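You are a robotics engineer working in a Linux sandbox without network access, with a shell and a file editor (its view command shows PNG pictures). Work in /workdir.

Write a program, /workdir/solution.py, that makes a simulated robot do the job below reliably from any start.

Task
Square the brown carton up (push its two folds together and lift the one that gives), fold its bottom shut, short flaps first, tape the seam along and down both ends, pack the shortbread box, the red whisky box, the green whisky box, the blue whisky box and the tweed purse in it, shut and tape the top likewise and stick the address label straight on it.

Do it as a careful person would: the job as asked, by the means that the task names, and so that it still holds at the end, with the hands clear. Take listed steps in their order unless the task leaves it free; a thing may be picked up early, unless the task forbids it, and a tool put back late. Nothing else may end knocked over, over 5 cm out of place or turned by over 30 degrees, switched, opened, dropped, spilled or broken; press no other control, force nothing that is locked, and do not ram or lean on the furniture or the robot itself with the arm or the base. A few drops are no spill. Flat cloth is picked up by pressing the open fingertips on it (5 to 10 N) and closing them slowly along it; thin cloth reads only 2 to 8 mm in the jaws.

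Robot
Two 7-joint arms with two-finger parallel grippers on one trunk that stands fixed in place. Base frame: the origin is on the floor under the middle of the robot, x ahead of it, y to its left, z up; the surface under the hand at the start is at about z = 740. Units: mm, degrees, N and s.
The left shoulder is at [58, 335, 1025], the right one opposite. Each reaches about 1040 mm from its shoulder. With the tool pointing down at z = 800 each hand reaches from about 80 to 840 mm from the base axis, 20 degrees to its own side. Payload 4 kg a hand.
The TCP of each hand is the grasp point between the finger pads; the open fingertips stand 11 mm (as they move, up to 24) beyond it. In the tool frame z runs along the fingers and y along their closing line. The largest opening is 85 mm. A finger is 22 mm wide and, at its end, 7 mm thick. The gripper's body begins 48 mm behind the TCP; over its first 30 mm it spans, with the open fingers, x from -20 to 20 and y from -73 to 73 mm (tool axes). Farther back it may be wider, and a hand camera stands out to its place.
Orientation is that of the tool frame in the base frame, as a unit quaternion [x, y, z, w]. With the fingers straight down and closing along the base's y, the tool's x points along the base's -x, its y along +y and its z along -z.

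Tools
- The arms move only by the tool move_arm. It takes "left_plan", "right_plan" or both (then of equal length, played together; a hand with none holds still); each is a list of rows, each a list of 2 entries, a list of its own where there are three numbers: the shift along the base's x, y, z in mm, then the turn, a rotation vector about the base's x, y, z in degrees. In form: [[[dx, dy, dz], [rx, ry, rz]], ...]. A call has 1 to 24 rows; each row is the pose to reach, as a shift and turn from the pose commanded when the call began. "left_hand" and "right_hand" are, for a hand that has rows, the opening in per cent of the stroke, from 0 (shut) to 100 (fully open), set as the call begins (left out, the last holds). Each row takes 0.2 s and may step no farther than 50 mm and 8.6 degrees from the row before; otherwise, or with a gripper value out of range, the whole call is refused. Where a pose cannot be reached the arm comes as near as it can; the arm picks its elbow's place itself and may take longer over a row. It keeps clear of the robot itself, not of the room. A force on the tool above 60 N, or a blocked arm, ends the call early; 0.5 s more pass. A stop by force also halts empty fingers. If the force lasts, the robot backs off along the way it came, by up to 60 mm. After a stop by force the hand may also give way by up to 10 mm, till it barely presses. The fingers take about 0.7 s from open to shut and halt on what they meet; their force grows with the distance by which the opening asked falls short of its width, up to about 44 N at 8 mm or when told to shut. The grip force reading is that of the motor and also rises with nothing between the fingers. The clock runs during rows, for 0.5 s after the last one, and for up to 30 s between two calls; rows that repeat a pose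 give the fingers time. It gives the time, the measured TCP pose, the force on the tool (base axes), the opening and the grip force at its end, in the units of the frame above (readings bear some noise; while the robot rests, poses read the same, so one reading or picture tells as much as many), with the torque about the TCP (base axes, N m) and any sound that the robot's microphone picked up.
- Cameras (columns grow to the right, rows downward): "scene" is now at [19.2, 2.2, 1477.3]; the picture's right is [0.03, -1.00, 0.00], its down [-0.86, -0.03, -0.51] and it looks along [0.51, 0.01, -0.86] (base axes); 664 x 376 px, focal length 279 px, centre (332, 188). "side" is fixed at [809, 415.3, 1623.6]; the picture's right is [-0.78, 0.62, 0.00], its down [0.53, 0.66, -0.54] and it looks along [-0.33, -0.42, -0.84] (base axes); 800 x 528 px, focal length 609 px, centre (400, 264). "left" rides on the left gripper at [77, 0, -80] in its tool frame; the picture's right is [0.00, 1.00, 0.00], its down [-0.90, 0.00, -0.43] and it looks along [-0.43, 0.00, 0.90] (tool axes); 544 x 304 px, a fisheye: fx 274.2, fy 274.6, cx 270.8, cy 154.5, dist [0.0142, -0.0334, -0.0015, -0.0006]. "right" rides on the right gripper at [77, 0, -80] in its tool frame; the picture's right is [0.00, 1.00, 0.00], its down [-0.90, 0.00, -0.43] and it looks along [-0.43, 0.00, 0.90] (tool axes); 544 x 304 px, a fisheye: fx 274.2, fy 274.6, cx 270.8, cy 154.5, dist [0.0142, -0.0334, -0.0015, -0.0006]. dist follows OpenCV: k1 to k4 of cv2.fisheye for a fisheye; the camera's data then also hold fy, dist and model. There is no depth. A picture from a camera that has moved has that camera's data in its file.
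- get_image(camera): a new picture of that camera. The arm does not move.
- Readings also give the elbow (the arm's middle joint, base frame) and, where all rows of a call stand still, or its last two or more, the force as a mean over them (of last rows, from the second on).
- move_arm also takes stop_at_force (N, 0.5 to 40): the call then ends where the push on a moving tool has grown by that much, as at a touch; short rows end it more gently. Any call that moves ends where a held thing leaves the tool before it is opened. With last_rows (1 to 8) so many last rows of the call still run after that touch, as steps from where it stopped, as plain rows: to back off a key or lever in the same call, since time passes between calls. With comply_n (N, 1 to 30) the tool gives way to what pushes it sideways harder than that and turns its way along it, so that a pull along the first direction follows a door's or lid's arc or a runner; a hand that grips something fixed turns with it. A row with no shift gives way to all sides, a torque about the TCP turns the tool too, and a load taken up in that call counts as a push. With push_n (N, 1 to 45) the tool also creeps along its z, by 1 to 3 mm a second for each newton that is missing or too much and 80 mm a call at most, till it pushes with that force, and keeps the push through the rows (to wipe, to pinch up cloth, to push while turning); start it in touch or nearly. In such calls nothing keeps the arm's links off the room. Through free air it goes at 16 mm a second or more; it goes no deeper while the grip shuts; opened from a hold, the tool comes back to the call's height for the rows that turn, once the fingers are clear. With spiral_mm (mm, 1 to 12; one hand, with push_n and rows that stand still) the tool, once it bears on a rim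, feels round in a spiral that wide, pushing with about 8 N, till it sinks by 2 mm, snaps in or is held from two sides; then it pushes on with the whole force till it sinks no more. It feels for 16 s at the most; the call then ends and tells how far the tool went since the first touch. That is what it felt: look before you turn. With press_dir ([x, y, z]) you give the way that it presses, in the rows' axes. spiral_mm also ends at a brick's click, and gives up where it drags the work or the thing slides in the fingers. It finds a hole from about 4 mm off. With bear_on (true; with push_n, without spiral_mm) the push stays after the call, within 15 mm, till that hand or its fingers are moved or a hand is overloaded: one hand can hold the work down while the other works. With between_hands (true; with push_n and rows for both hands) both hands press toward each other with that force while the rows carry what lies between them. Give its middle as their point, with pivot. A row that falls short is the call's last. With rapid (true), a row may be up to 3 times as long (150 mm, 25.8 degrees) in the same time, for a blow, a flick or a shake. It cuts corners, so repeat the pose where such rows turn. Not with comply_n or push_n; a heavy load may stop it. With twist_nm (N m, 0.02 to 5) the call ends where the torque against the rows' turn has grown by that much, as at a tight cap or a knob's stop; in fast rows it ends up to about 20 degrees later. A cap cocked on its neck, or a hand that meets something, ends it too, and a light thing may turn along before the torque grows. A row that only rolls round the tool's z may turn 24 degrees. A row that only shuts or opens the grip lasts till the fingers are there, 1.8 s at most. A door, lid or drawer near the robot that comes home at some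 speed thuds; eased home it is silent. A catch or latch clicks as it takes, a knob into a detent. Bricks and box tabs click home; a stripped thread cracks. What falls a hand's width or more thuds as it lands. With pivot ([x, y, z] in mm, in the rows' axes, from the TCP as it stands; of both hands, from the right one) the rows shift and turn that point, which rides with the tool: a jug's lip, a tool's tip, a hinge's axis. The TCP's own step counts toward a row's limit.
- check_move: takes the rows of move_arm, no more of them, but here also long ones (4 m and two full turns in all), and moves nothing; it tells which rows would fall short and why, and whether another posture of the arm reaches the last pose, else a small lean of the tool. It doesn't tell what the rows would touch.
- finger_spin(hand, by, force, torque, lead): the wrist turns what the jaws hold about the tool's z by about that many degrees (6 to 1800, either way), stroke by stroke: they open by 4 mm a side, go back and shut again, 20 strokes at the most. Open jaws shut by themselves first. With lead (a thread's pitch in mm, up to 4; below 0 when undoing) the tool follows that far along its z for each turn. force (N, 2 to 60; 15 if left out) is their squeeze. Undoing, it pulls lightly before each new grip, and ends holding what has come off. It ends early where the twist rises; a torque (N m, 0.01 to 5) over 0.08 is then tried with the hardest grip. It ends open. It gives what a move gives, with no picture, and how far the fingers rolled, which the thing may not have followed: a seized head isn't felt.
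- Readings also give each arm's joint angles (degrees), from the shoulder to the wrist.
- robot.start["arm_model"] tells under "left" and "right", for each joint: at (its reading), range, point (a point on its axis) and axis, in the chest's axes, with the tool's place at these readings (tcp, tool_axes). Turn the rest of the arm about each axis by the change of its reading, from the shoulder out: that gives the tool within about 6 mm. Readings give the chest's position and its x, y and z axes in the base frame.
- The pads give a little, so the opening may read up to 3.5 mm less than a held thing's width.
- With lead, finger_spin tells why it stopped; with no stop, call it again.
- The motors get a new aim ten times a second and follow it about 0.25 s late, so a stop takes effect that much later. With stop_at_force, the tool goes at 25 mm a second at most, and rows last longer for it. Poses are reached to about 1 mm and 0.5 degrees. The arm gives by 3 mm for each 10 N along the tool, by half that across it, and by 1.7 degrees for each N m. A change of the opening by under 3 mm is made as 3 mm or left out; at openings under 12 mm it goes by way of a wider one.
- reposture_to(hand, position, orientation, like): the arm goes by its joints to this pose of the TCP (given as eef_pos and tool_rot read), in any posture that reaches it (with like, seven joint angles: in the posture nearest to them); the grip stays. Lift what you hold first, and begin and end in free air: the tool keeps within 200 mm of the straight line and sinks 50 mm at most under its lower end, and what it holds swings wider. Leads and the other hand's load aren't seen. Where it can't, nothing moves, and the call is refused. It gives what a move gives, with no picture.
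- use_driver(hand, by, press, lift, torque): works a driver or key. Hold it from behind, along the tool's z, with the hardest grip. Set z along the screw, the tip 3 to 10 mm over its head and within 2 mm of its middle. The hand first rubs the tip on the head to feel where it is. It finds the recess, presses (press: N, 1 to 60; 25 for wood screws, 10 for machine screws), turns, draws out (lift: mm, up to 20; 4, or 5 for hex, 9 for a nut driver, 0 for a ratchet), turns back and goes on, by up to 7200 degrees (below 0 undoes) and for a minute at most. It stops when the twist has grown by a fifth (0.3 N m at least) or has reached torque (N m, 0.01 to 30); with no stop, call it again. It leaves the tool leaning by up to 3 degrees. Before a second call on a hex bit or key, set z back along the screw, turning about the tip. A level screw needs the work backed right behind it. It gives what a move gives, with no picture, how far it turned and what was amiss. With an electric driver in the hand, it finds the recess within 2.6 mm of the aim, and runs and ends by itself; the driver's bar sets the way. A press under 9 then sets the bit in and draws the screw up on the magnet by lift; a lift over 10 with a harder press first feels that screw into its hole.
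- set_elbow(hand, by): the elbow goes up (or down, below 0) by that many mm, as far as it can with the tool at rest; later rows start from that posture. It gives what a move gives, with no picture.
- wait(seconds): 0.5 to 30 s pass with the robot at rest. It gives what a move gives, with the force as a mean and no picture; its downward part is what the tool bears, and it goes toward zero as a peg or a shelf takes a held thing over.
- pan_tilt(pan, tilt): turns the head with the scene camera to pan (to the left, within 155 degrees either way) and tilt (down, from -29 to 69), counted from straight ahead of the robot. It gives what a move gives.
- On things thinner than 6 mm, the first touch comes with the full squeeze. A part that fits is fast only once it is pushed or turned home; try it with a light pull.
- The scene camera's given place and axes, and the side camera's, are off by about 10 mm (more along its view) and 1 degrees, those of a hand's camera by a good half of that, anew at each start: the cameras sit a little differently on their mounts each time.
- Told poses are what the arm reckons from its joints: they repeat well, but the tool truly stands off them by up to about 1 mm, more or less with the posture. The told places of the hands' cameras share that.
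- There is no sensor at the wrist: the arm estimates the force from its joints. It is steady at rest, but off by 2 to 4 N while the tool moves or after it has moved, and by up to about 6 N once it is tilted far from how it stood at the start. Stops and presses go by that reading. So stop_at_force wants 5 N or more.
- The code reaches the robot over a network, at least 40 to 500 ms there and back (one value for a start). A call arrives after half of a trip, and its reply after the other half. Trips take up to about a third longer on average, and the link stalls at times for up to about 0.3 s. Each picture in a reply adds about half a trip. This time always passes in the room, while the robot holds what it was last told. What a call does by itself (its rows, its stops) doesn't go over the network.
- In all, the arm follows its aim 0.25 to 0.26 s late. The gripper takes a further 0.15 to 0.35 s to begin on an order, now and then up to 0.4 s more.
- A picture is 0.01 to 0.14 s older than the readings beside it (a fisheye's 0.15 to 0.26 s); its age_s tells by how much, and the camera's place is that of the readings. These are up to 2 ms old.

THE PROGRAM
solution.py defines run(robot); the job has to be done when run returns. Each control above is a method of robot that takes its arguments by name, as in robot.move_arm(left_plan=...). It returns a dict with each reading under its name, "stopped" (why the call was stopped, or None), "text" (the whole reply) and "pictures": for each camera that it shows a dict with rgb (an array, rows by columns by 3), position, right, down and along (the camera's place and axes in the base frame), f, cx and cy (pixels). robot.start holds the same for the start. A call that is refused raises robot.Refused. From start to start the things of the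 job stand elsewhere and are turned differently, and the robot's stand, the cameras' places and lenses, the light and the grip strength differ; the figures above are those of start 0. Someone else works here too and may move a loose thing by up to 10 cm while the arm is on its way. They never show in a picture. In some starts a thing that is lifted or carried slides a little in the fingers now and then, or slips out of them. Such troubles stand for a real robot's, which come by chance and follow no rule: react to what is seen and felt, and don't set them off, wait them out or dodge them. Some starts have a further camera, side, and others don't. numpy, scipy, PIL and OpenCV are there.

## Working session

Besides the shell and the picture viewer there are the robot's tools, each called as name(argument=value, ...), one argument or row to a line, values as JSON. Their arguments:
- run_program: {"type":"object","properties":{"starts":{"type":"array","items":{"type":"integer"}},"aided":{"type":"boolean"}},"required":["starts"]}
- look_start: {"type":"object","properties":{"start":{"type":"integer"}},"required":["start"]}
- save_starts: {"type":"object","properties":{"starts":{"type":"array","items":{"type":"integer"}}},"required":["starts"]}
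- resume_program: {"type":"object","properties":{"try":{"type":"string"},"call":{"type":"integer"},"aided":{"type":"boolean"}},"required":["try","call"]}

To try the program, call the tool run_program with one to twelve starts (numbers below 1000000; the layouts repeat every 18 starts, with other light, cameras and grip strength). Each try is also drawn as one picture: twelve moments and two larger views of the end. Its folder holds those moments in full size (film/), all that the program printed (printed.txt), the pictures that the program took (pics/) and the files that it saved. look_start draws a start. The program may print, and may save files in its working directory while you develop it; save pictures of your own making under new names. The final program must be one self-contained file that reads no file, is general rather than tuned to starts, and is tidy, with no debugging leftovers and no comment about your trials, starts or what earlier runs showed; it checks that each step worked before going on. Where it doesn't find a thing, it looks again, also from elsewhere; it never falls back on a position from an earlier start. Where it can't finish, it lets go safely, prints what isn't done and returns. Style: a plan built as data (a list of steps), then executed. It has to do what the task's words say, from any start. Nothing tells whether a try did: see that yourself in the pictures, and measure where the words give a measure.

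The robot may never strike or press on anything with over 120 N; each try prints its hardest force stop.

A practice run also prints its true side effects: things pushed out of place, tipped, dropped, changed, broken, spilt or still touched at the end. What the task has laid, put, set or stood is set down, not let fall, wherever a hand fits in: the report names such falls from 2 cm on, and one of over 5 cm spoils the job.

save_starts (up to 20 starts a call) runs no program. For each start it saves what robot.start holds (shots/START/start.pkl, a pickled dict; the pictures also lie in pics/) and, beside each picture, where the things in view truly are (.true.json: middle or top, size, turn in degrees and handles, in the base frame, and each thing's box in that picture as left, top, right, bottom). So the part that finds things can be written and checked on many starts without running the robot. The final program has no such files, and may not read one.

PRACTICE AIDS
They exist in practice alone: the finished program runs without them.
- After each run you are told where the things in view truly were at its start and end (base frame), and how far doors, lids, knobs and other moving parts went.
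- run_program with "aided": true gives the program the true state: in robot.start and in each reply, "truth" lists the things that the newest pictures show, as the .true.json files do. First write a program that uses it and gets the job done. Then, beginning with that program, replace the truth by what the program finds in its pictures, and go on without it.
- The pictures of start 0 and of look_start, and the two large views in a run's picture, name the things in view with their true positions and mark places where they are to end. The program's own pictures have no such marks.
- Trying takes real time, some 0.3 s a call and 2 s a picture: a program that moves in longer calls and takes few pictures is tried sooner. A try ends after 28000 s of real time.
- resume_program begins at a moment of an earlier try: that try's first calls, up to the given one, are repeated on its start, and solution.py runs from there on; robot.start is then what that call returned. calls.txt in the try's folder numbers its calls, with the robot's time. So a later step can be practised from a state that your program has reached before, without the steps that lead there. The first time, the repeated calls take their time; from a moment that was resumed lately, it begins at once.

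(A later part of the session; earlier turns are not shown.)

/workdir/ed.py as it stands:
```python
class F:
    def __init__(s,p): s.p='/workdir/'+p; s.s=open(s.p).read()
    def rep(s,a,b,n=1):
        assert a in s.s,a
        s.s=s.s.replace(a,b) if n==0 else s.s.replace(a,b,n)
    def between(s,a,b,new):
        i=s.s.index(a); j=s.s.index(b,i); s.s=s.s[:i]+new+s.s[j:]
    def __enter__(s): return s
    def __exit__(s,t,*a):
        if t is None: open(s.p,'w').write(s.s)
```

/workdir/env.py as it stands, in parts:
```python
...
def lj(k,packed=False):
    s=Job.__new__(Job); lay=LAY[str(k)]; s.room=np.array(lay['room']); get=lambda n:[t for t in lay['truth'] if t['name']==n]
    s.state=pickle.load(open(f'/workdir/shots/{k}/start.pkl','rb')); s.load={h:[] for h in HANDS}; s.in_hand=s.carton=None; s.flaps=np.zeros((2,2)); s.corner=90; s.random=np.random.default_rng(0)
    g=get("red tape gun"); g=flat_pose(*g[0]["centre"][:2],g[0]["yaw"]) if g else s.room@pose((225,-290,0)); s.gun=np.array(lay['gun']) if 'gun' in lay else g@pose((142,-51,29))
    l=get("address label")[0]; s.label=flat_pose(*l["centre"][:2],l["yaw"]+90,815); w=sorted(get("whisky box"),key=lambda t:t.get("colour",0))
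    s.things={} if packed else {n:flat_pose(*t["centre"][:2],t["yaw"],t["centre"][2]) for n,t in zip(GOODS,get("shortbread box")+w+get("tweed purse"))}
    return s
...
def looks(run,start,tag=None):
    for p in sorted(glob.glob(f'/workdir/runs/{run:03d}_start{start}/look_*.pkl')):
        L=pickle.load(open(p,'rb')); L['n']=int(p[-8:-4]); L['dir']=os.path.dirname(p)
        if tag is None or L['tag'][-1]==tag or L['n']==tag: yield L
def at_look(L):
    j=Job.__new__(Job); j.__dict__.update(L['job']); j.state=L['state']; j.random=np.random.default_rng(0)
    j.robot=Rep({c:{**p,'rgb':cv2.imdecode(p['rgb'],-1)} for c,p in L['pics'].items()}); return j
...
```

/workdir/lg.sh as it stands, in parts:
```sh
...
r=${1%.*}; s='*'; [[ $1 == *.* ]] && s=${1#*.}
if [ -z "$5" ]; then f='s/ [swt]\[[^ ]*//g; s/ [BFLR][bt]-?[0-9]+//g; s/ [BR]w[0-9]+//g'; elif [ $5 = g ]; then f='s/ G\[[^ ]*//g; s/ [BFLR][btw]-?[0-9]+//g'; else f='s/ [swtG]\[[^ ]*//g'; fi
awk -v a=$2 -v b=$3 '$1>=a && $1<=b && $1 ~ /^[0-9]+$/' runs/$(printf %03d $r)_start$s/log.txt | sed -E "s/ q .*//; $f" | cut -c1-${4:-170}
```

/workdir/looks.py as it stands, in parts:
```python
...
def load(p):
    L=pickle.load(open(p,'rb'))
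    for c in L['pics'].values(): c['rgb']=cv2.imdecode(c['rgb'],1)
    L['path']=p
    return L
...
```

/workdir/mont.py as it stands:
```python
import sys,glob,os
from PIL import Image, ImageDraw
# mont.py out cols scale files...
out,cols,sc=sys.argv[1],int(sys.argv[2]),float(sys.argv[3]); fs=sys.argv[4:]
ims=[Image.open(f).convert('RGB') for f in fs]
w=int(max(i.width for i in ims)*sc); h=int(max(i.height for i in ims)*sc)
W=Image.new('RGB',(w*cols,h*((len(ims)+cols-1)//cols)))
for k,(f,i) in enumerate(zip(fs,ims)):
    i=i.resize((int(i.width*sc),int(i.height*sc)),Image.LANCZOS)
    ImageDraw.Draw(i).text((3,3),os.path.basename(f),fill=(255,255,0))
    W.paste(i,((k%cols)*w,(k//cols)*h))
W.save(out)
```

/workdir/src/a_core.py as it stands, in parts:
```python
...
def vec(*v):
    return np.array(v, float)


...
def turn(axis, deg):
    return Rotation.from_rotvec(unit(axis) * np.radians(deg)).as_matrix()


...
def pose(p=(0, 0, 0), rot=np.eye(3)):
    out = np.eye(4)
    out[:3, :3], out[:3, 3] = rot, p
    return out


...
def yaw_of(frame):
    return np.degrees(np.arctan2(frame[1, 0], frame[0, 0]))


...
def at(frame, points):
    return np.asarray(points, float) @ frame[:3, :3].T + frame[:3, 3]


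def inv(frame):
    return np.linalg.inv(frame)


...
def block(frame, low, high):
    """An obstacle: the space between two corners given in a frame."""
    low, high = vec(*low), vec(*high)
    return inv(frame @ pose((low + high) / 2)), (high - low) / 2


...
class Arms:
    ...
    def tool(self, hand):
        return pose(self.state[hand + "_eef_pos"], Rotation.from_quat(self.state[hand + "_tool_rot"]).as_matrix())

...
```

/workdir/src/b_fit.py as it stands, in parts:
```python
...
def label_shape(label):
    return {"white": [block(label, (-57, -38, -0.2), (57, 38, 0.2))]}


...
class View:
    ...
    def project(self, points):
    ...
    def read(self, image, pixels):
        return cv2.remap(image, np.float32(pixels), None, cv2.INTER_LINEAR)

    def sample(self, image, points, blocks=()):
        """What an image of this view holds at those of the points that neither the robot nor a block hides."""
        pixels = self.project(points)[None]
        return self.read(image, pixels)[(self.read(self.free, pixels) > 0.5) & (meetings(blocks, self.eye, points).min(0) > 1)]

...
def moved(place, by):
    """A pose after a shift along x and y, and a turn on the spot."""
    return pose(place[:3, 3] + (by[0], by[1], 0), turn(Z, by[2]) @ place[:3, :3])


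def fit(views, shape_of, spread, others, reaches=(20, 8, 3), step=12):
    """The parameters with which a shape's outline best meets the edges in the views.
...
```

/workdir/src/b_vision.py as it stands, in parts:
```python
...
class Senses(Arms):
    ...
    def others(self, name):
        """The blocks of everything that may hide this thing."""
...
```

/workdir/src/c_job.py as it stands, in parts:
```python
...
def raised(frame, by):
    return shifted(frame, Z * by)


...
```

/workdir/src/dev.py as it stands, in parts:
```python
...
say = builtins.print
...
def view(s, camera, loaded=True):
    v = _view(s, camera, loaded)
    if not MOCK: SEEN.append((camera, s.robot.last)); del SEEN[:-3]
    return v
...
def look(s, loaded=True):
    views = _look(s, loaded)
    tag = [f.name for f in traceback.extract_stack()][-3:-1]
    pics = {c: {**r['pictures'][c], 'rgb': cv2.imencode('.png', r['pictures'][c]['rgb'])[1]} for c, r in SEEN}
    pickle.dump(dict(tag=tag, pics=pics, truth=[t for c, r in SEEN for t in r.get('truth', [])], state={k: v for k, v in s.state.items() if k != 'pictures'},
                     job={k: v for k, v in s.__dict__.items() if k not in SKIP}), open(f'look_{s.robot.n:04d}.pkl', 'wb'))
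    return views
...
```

```bash
cd /workdir && grep -E '^(649|650|651|652|653) ' runs/068_start2/log.txt | sed -E 's/.* q //'; grep -E '^(678|679|680|682) ' runs/068_start4/log.txt | sed -E 's/.* q //'; grep -A12 -- '-- take_label' runs/068_start2/log.txt | grep easiest | head -3;  grep -A12 -- '-- take_label' runs/068_start4/log.txt | grep easiest | head -3; for s in 3 9 11 14 15 16 17; do echo $s; awk '/-- take_label/{f=1} /-- stick_label/{f=0} f' runs/068_start$s/log.txt | grep -E 'easiest|^[0-9]' | tail -n +1 | sed -E 's/^([0-9]+) l[^r]*r/\1 r/; s/ [swtCG]\[[^ ]*//g; s/ [BFLR][btw]-?[0-9]+//g; s/ q .*//' | grep -E 'easiest|w[0-9] ' | cut -c1-130; done; ls runs/068_start2/pics | tail -40 | head -20 | tr '\n' ' '
```

```text
-84,36,-114,103,32,93,148 40,79,-9,66,-83,-89,126
-84,36,-114,103,32,93,148 40,77,-10,67,-84,-88,128
-84,36,-114,103,32,93,148 39,73,-10,71,-85,-88,131
-84,36,-114,103,32,93,148 39,73,-10,71,-85,-88,131
-84,36,-114,103,32,93,148 39,58,-10,75,-87,-89,142
-85,36,-114,103,33,93,148 36,76,-11,82,-73,-88,115
-85,36,-114,103,33,93,148 36,73,-11,84,-74,-87,117
-85,36,-114,103,33,93,148 35,67,-12,87,-76,-83,122
-85,36,-114,103,33,93,148 34,62,-14,89,-81,-80,135
  easiest 14269:['left',300,0] 14269:['right',300,0] 14839:['left',300,-45] 14839:['left',300,45] 14839:['right',300,-45] 14839:['right',300,45]
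  easiest 14269:['left',300,0] 14269:['right',300,0] 14839:['left',300,-45] 14839:['left',300,45] 14839:['right',300,-45] 14839:['right',300,45]
  easiest 14839:['left',300,-45] 14839:['left',300,0] 14839:['left',300,45] 14839:['right',300,-45] 14839:['right',300,0] 14839:['right',300,45]
3
  easiest 12:[-45,1] 164:[-30,1] 198:[-45,-1] 250:[-60,1] 260:[-60,-1] 495:[-30,-1] 528:[-20,-1] 528:[-20,1]
659 r715,-408,820 F-5,1,4 w1 
660 r714,-408,896 F-2,1,0 w0 
9
  easiest 26:[-45,1] 170:[-30,1] 197:[-45,-1] 416:[-60,1] 425:[-60,-1] 500:[-20,1] 506:[-30,-1] 506:[-20,-1]
654 r730,-224,819 F-2,-2,0 w1 
655 r730,-223,894 F1,-3,-1 w0 
11
  easiest 227:[-60,1] 533:[-60,-1] 819:[-45,-1] 819:[-45,1] 1424:[-20,1] 1796:[-30,-1] 1796:[-30,1] 2067:[-20,-1]
  easiest 27:[-75,1] 227:[-60,1] 503:[-75,-1] 533:[-60,-1] 819:[-45,-1] 819:[-45,1] 1424:[-20,1] 1796:[-30,-1] 1796:[-30,1]
648 r681,-263,815 F1,3,-1 w4 
14
  easiest 68:[-20,1] 129:[-30,1] 175:[-30,-1] 501:[-20,-1] 10001:[-60,-1] 10001:[-45,1] 10019:[-45,-1] 10083:[-60,1]
644 r785,-122,819 F0,-1,4 w1 
645 r784,-121,894 F0,-2,2 w0 
15
  easiest 30:[-20,1] 69:[-20,-1] 169:[-45,-1] 169:[-45,1] 198:[-30,1] 225:[-30,-1] 10001:[-60,-1] 10486:[-60,1]
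647 r709,-318,820 F-2,-2,3 w1 
648 r708,-318,894 F1,-2,0 w0 
16
  easiest 30:[-45,1] 171:[-30,1] 194:[-45,-1] 376:[-60,1] 385:[-60,-1] 492:[-20,1] 512:[-20,-1] 513:[-30,-1]
648 r688,-145,816 F0,-2,-2 w4 
649 r684,-145,827 F-2,-1,-10 w3 ['stopped in row 6 (right hand): the held thing left the tool']
650 r690,-149,904 F1,-2,-1 w0 
17
  easiest 29:[-45,1] 153:[-30,1] 180:[-60,1] 181:[-60,-1] 193:[-45,-1] 513:[-30,-1] 535:[-20,-1] 535:[-20,1]
668 r652,-179,819 F-1,1,3 w1 
669 r651,-178,894 F0,2,-1 w0 
713_scene.json 713_scene.png 714_left.json 714_left.png 715_right.json 715_right.png 717_scene.json 717_scene.png 719_scene.json 719_scene.png 720_left.json 720_left.png 721_right.json 721_right.png 724_scene.json 724_scene.png 725_left.json 725_left.png 726_right.json 726_right.png 
```

```bash
cd /workdir && ls runs/068_start2/pics | grep png | awk -F_ '$1>=636 && $1<=672' | tr '\n' ' '; ls runs/068_start4/pics | grep png | awk -F_ '$1>=672 && $1<=690' | tr '\n' ' '; python mont.py v/a.png 2 1.3 runs/068_start2/pics/646_right.png runs/068_start2/pics/656_right.png runs/068_start4/pics/675_right.png runs/068_start4/pics/685_right.png
```

```text
636_scene.png 637_left.png 638_right.png 643_left.png 644_scene.png 645_left.png 646_right.png 651_scene.png 652_left.png 653_right.png 661_scene.png 662_left.png 663_right.png 669_scene.png 671_scene.png 672_left.png 674_left.png 675_scene.png 676_left.png 677_right.png 682_scene.png 683_left.png 684_right.png Traceback (most recent call last):
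  File "/workdir/mont.py", line 5, in <module>
    ims=[Image.open(f).convert('RGB') for f in fs]
         ~~~~~~~~~~^^^
    fp = builtins.open(filename, "rb")
FileNotFoundError: [Errno 2] No such file or directory: 'runs/068_start2/pics/656_right.png'
```

View /workdir/v/a.png

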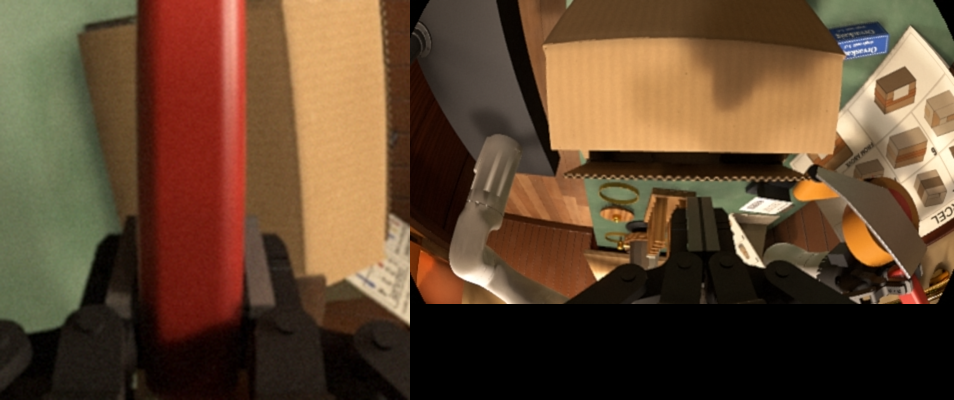

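```bash
cd /workdir && python mont.py v/a.png 2 1.3 runs/068_start2/pics/646_right.png runs/068_start2/pics/653_right.png runs/068_start4/pics/677_right.png runs/068_start4/pics/684_right.png
```

```text
(no output)
```

View /workdir/v/a.png

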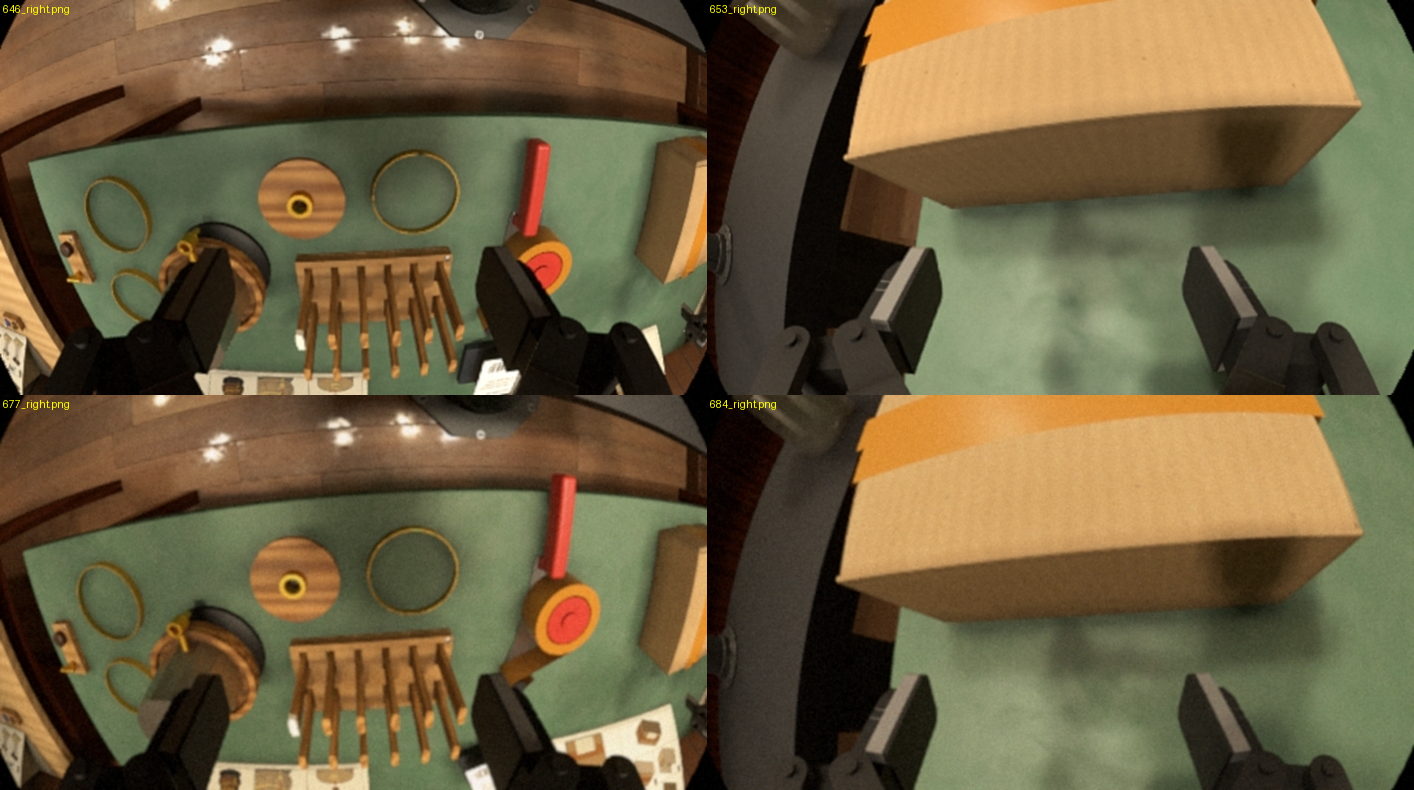

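```bash
cd /workdir && cat > lp.py <<'E'
# lp.py out cols scale [crop=x0,y0,x1,y1] RUN.START.CALL.cam ... : montage of pictures from the look pickles (nearest call)
import sys,glob,pickle,cv2,numpy as np
out,cols,scale=sys.argv[1],int(sys.argv[2]),float(sys.argv[3]); ims=[]; crop=None
for a in sys.argv[4:]:
    if a.startswith('crop='): crop=list(map(int,a[5:].split(','))) if a[5:] else None; continue
    r,s,c,cam=a.split('.'); cam={'s':'scene','l':'left','r':'right'}[cam[0]]
    p=min(glob.glob(f'/workdir/runs/{int(r):03d}_start{s}/look_*.pkl'),key=lambda p:abs(int(p[-8:-4])-int(c)))
    im=cv2.imdecode(pickle.load(open(p,'rb'))['pics'][cam]['rgb'],-1)[...,::-1]
    if crop: im=im[crop[1]:crop[3],crop[0]:crop[2]]
    im=cv2.resize(im,None,fx=scale,fy=scale,interpolation=cv2.INTER_CUBIC); cv2.putText(im,f'{s}.{int(p[-8:-4])}',(3,14),0,.5,(0,255,255),1); ims.append(im)
h,w=max(i.shape[0] for i in ims),max(i.shape[1] for i in ims); M=np.zeros((h*-(-len(ims)//cols),w*cols,3),np.uint8)
for k,i in enumerate(ims): M[k//cols*h:k//cols*h+i.shape[0],k%cols*w:k%cols*w+i.shape[1]]=i
cv2.imwrite(out,M)
E
python lp.py v/a.png 2 1.2 68.2.646.r 68.2.656.r 68.4.675.r 68.4.686.r
```

```text
(no output)
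```

View /workdir/v/a.png

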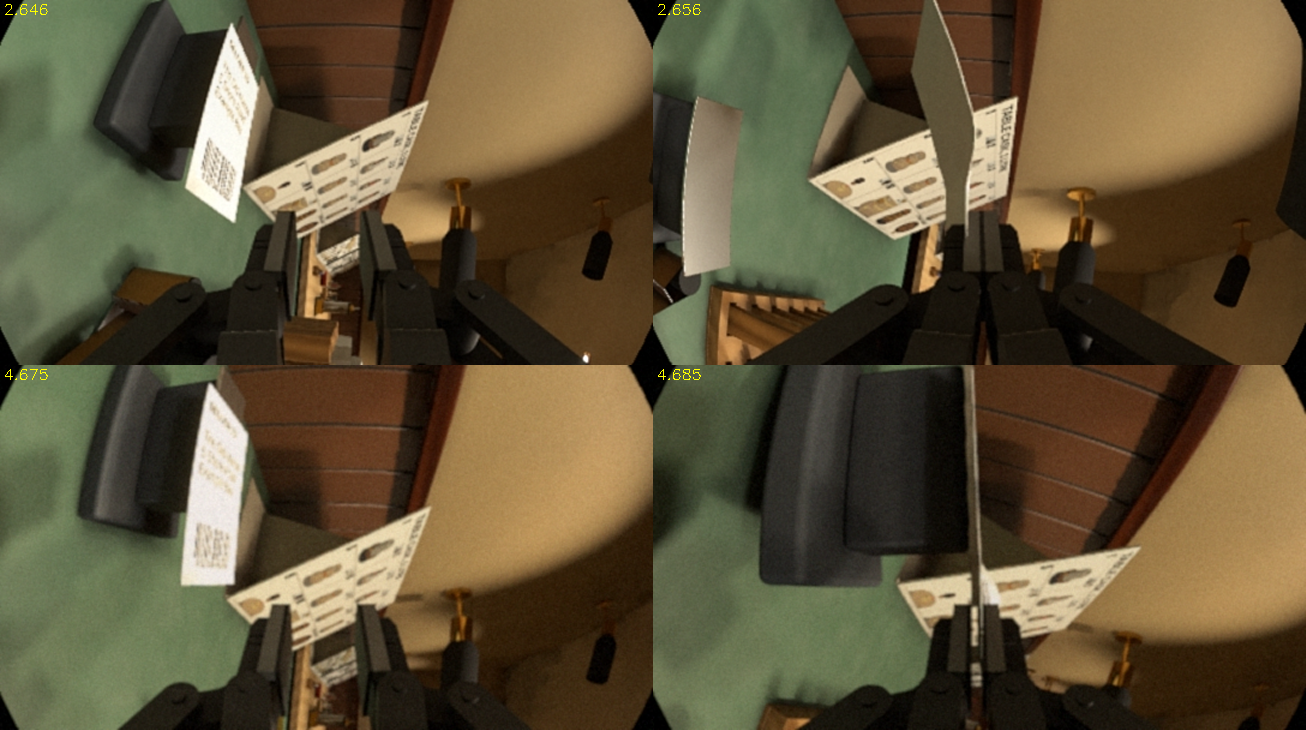

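```bash
cd /workdir && cat > v/t.py <<'E'
exec(open('/workdir/env.py').read())
def ortho(view, frame, xr, yr, s=3):
    xs=np.arange(xr[0],xr[1],1/s); ys=np.arange(yr[1],yr[0],-1/s)
    P=np.stack([*np.meshgrid(xs,ys),np.zeros((len(ys),len(xs)))],-1)
    im=np.clip(view.read(view.rgb,view.project(at(frame,P))),0,255).astype(np.uint8)[...,::-1].copy()
    px=lambda x,y:(int((x-xr[0])*s),int((yr[1]-y)*s))
    cv2.rectangle(im,px(-57,-38),px(57,38),(0,0,255),1)
    for x in range(-60,91,10): cv2.line(im,px(x,58),px(x,54 if x%50 else 50),(0,255,255))
    for y in range(-50,51,10): cv2.line(im,px(-80,y),px(-76 if y%50 else -72,y),(0,255,255))
    return im,px
ims=[]
for st,n in ((2,656),(3,0),(9,0),(16,0),(14,0),(17,0)):
    true=lj(st).label
    Ls=[L for L in looks(68,st) if L['n']>620]
    L=[L for L in Ls if L['n']==n][0] if n else [L for L in Ls if 'stick_label' in str(L['tag']) or L['tag'][0]=='find_carton' and L['job']['load']['right']][-2]
    j=at_look(L); v=j.view('right',False)
    im,px=ortho(v,raised(true,-1),(-80,100),(-60,60))
    g=inv(true)@j.label@j.label_grip
    cv2.polylines(im,[np.int32([px(*at(g,p)[:2]) for p in ((-11,0,-10),(-11,0,23.5),(11,0,23.5),(11,0,-10))])],False,(255,255,0))
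    say(st,L['n'],(inv(true)@j.label)[:3,3],yaw_of(inv(true)@j.label))
    ims.append(im)
cv2.imwrite('v/a.png',np.vstack([np.hstack(ims[i:i+2]) for i in (0,2,4)]))
E
python v/t.py
```

```text
2 656 [ 1.8 -0.7  0. ] 0.03266886486595164Traceback (most recent call last):
  File "/workdir/v/t.py", line 15, in <module>
    L=[L for L in Ls if L['n']==n][0] if n else [L for L in Ls if 'stick_label' in str(L['tag']) or L['tag'][0]=='find_carton' and L['job']['load']['right']][-2]
                                                ~~~~~~~~~~~~~~~~~~~~~~~~~~~~~~~~~~~~~~~~~~~~~~~~~~~~~~~~~~~~~~~~~~~~~~~~~~~~~~~~~~~~~~~~~~~~~~~~~~~~~~~~~~~~~^^^^
IndexError: list index out of range
```

View /workdir/v/a.png

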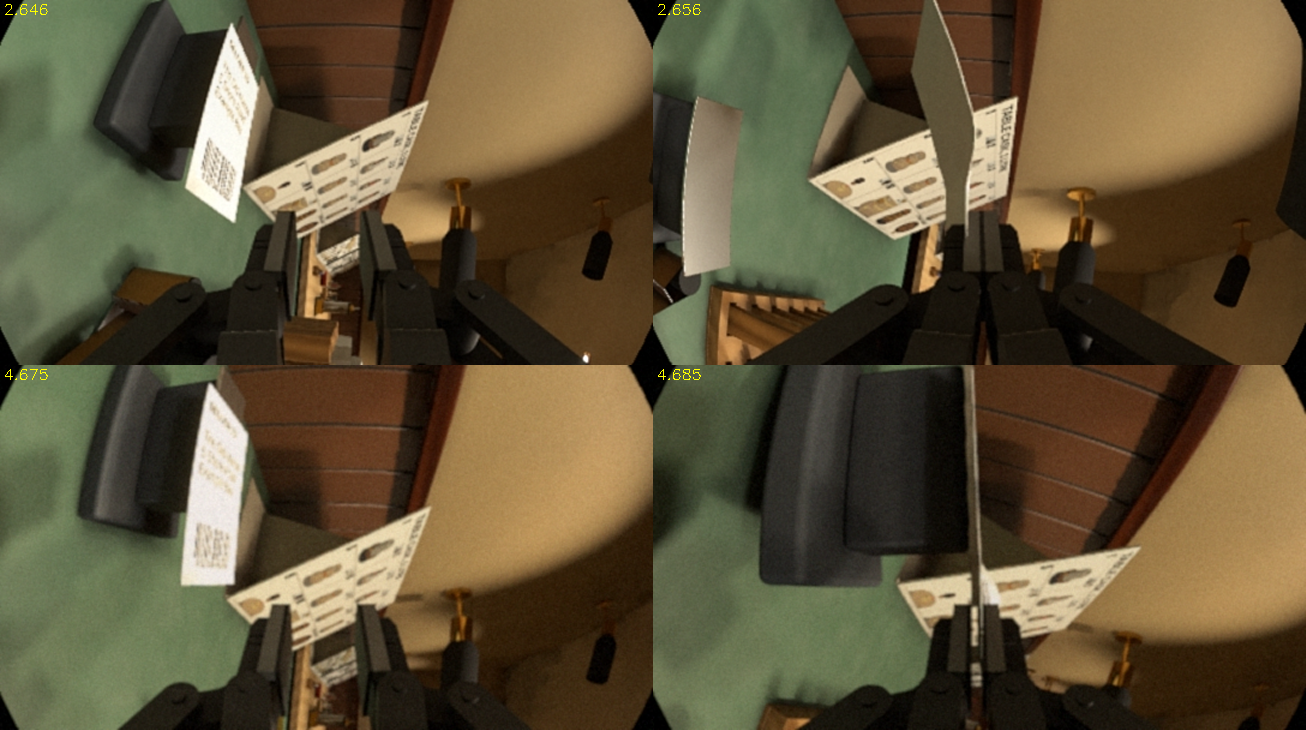

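```bash
cd /workdir && python - <<'E'
from ed import F
with F('v/t.py') as f:
    f.between("    L=[L for L in Ls if L['n']==n]","    im,px=ortho","""    Ls=[L for L in Ls if 'label_grip' in L['job']]; L0=Ls[0]; best=None
    for L in Ls[:6]:
        j=at_look(L)
        for v in j.look(False):
            P=at(true,[(-30,-35,0),(80,-35,0),(80,35,0),(-30,35,0)]); a=cv2.contourArea(np.float32(v.project(P)))*(len(v.sample(v.rgb,P))==4)
            if not best or a>best[0]: best=a,v,L
    a,v,L=best; j=at_look(L0)
""")
E
python v/t.py
```

```text
2 692 [ 1.8 -0.7  0. ] 0.03266886486595164
3 707 [-0.1  0.1  0. ] 0.22545997464958867
9 658 [0.3 0.2 0. ] 0.15824124759972694
16 653 [ 2.9 -2.1  0. ] 0.38050300953455496
14 648 [0.2 0.5 0. ] 0.4164009388885345
17 672 [ 0.1 -1.5  0. ] 0.2138120567583293
```

View /workdir/v/a.png

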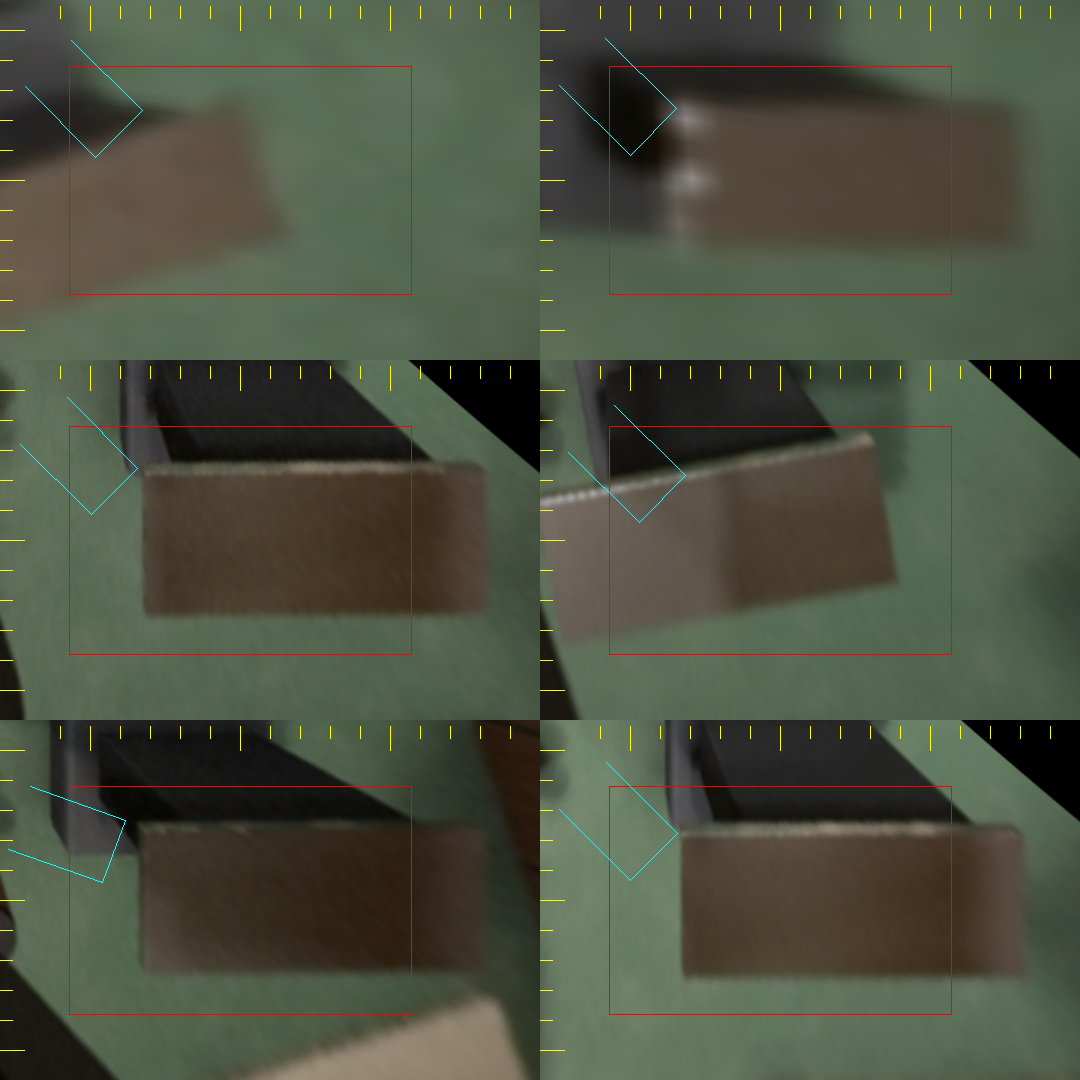

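```bash
cd /workdir; for s in 11 17 14; do awk '/-- stick_label/{f=1} /== gunback/{f=0} f' runs/068_start$s/log.txt | grep -E 'fit|easiest' | cut -c1-110; done; python lp.py v/a.png 3 0.9 68.11.662.s 68.11.662.l 68.11.662.r 68.17.680.s 68.17.680.l 68.17.680.r
```

```text
  fit 652 carton 493,271,794 y-45 v0,0,0,-1,-2,0,3,0 93% d[0.6 0.5 0.3]
  easiest 13:[180] 11373:[0]
  easiest 6:[-1] 10:[1]
  fit 660 carton 494,271,794 y-45 v0,0,0,0,0,1,0,0 79% d[0.8 0.6 0.6]
  fit 672 carton 485,273,793 y-47 v0,-2,-2,0,-1,0,0,0 96% d[0.5 0.5 0.3]
  easiest 1:[180] 10304:[0]
  easiest 8:[-1] 11:[1]
  fit 680 carton 485,272,793 y-47 v0,-1,0,0,2,0,0,0 88% d[0.7 0.7 0.6]
  fit 648 carton 476,308,794 y-48 v0,0,-3,-1,2,1,0,0 96% d[0.5 0.5 0.2]
  easiest 12:[180] 10000:[0]
  easiest 6:[-1] 9:[1]
  fit 658 carton 477,308,794 y-48 v1,0,0,0,0,0,2,0 93% d[0.7 0.7 0.6]
```

View /workdir/v/a.png

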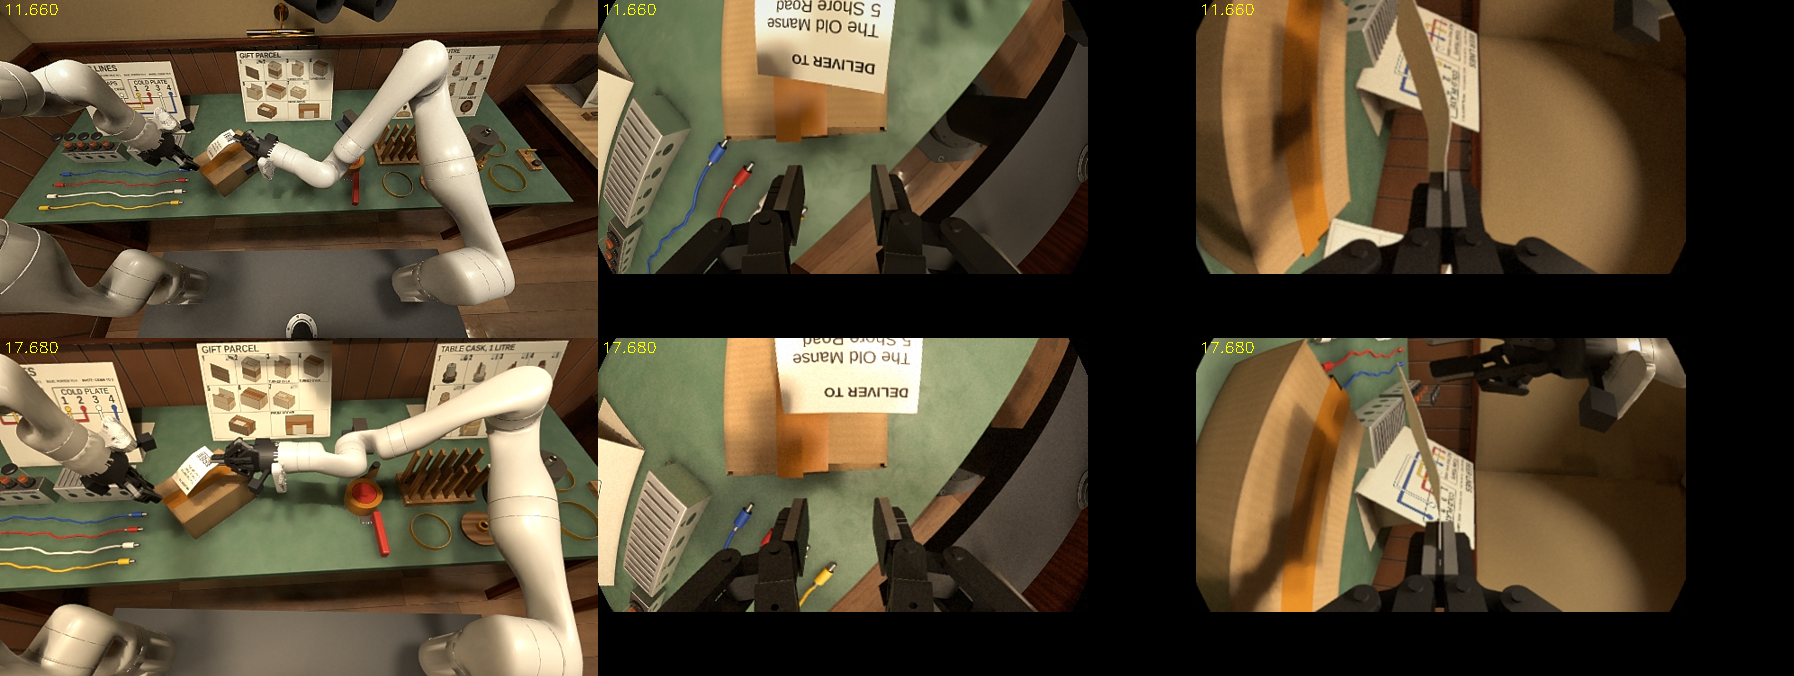

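```bash
cd /workdir && python - <<'E'
from ed import F
with F('src/b_fit.py') as f:
    f.between("def label_shape(label):","def table_shape",'''def label_shape(label, droop=0):
    """The label's x runs along it. Held at its near end, it droops by this angle at the far one."""
    hinge, strips = label @ pose(-57 * X), []
    for length, part in ((24, 0), (24, 0.6), (24, 0.28), (42, 0.12)):
        hinge = hinge @ pose(rot=turn(Y, droop * part))
        strips.append(block(hinge, (0, -38, -0.2), (length, 38, 0.2)))
        hinge = hinge @ pose(length * X)
    return {"white": strips}


''')
E
python mk.py; cat > v/t.py <<'E'
exec(open('/workdir/env.py').read())
import time
for run,st in [(68,s) for s in (3,9,11,14,15,16,17)]+[(63,s) for s in (5,7,8,10)]:
    Ls=[L for L in looks(run,st) if 'label_grip' in L['job']]; L=Ls[1]; j=at_look(L); t=time.time()
    views=j.look(False); tool=j.tool('right')
    def held(v): return tool@inv(j.label_grip)@moved(pose((-48,22,0)),v)@pose((48,-22,0))
    res=[]
    for g in (0,-12,12):
        g=vec(0,0,g,0,0)
        values,share,doubt=fit(views[:2],lambda v:label_shape(held(v+g)@pose(rot=turn(X,v[4])),22+v[3]),(4,4,8,8,3),j.others('label')[:0],step=6)
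        res.append((round(share,2),values+g))
    out=open(f'runs/{run:03d}_start{st}/out.txt').read(); m=re.findall(r'label \[.*',out)[-1][:32]
    say(st,L['n'],*res[0],doubt[:3],[r[0] for r in res],m)
E
python v/t.py
```

```text
3 670 0.89 [2.1 2.  0.2 5.3 1.2] [1.  1.2 1.1] [np.float64(0.89), np.float64(0.89), np.float64(0.89)] label [ -1.2 -35.    0. ] -1.043
9 666 0.86 [ 0.9  1.5 -0.4  3.8  1.7] [0.9 1.5 1.1] [np.float64(0.86), np.float64(0.86), np.float64(0.86)] label [ -2.  -35.4   0. ] -0.450
11 660 0.78 [  7.    3.3 -13.9   3.5   9.7] [2.3 3.1 2.8] [np.float64(0.78), np.float64(0.8), np.float64(0.37)] label [ -0.2 -24.8   0. ] -11.41
14 658 0.89 [ 0.8  0.6 -0.1  4.7  0.3] [1.  1.3 0.9] [np.float64(0.89), np.float64(0.89), np.float64(0.89)] label [  1.5 -34.2   0. ] 1.0998
15 659 0.88 [ 2.7  1.1 -0.4  4.8  1.5] [1.2 1.3 1. ] [np.float64(0.88), np.float64(0.88), np.float64(0.88)] label [ -1.  -35.3   0. ] -1.047
16 662 0.9 [4.1 3.7 1.  2.9 2.4] [1.  1.2 0.9] [np.float64(0.9), np.float64(0.9), np.float64(0.9)] label [ -4.2 -38.3   0. ] -0.115
17 680 0.9 [-0.   3.1 -0.4  4.3  2. ] [0.9 1.2 0.9] [np.float64(0.9), np.float64(0.9), np.float64(0.9)] label [  0.8 -36.7   0. ] -0.687
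5 674 0.89 [1.1 3.4 0.1 5.2 1.9] [0.9 1.3 1. ] [np.float64(0.89), np.float64(0.89), np.float64(0.9)] label [ -4.4 -38.2   0. ] -0.252
7 719 0.83 [ 1.2  0.9 -0.3  3.9 -0.3] [0.8 1.2 1. ] [np.float64(0.83), np.float64(0.83), np.float64(0.83)] label [ -0.4 -34.6   0. ] -0.085
8 665 0.86 [ 2.   0.  -0.5  4.   1.8] [0.9 1.3 1. ] [np.float64(0.86), np.float64(0.86), np.float64(0.86)] label [ -1.7 -34.1   0. ] -0.686
10 658 0.88 [ 1.2  0.9 -0.3  3.1  2.9] [0.7 1.2 0.8] [np.float64(0.88), np.float64(0.88), np.float64(0.88)] label [ -2.5 -35.7   0. ] -0.781
```

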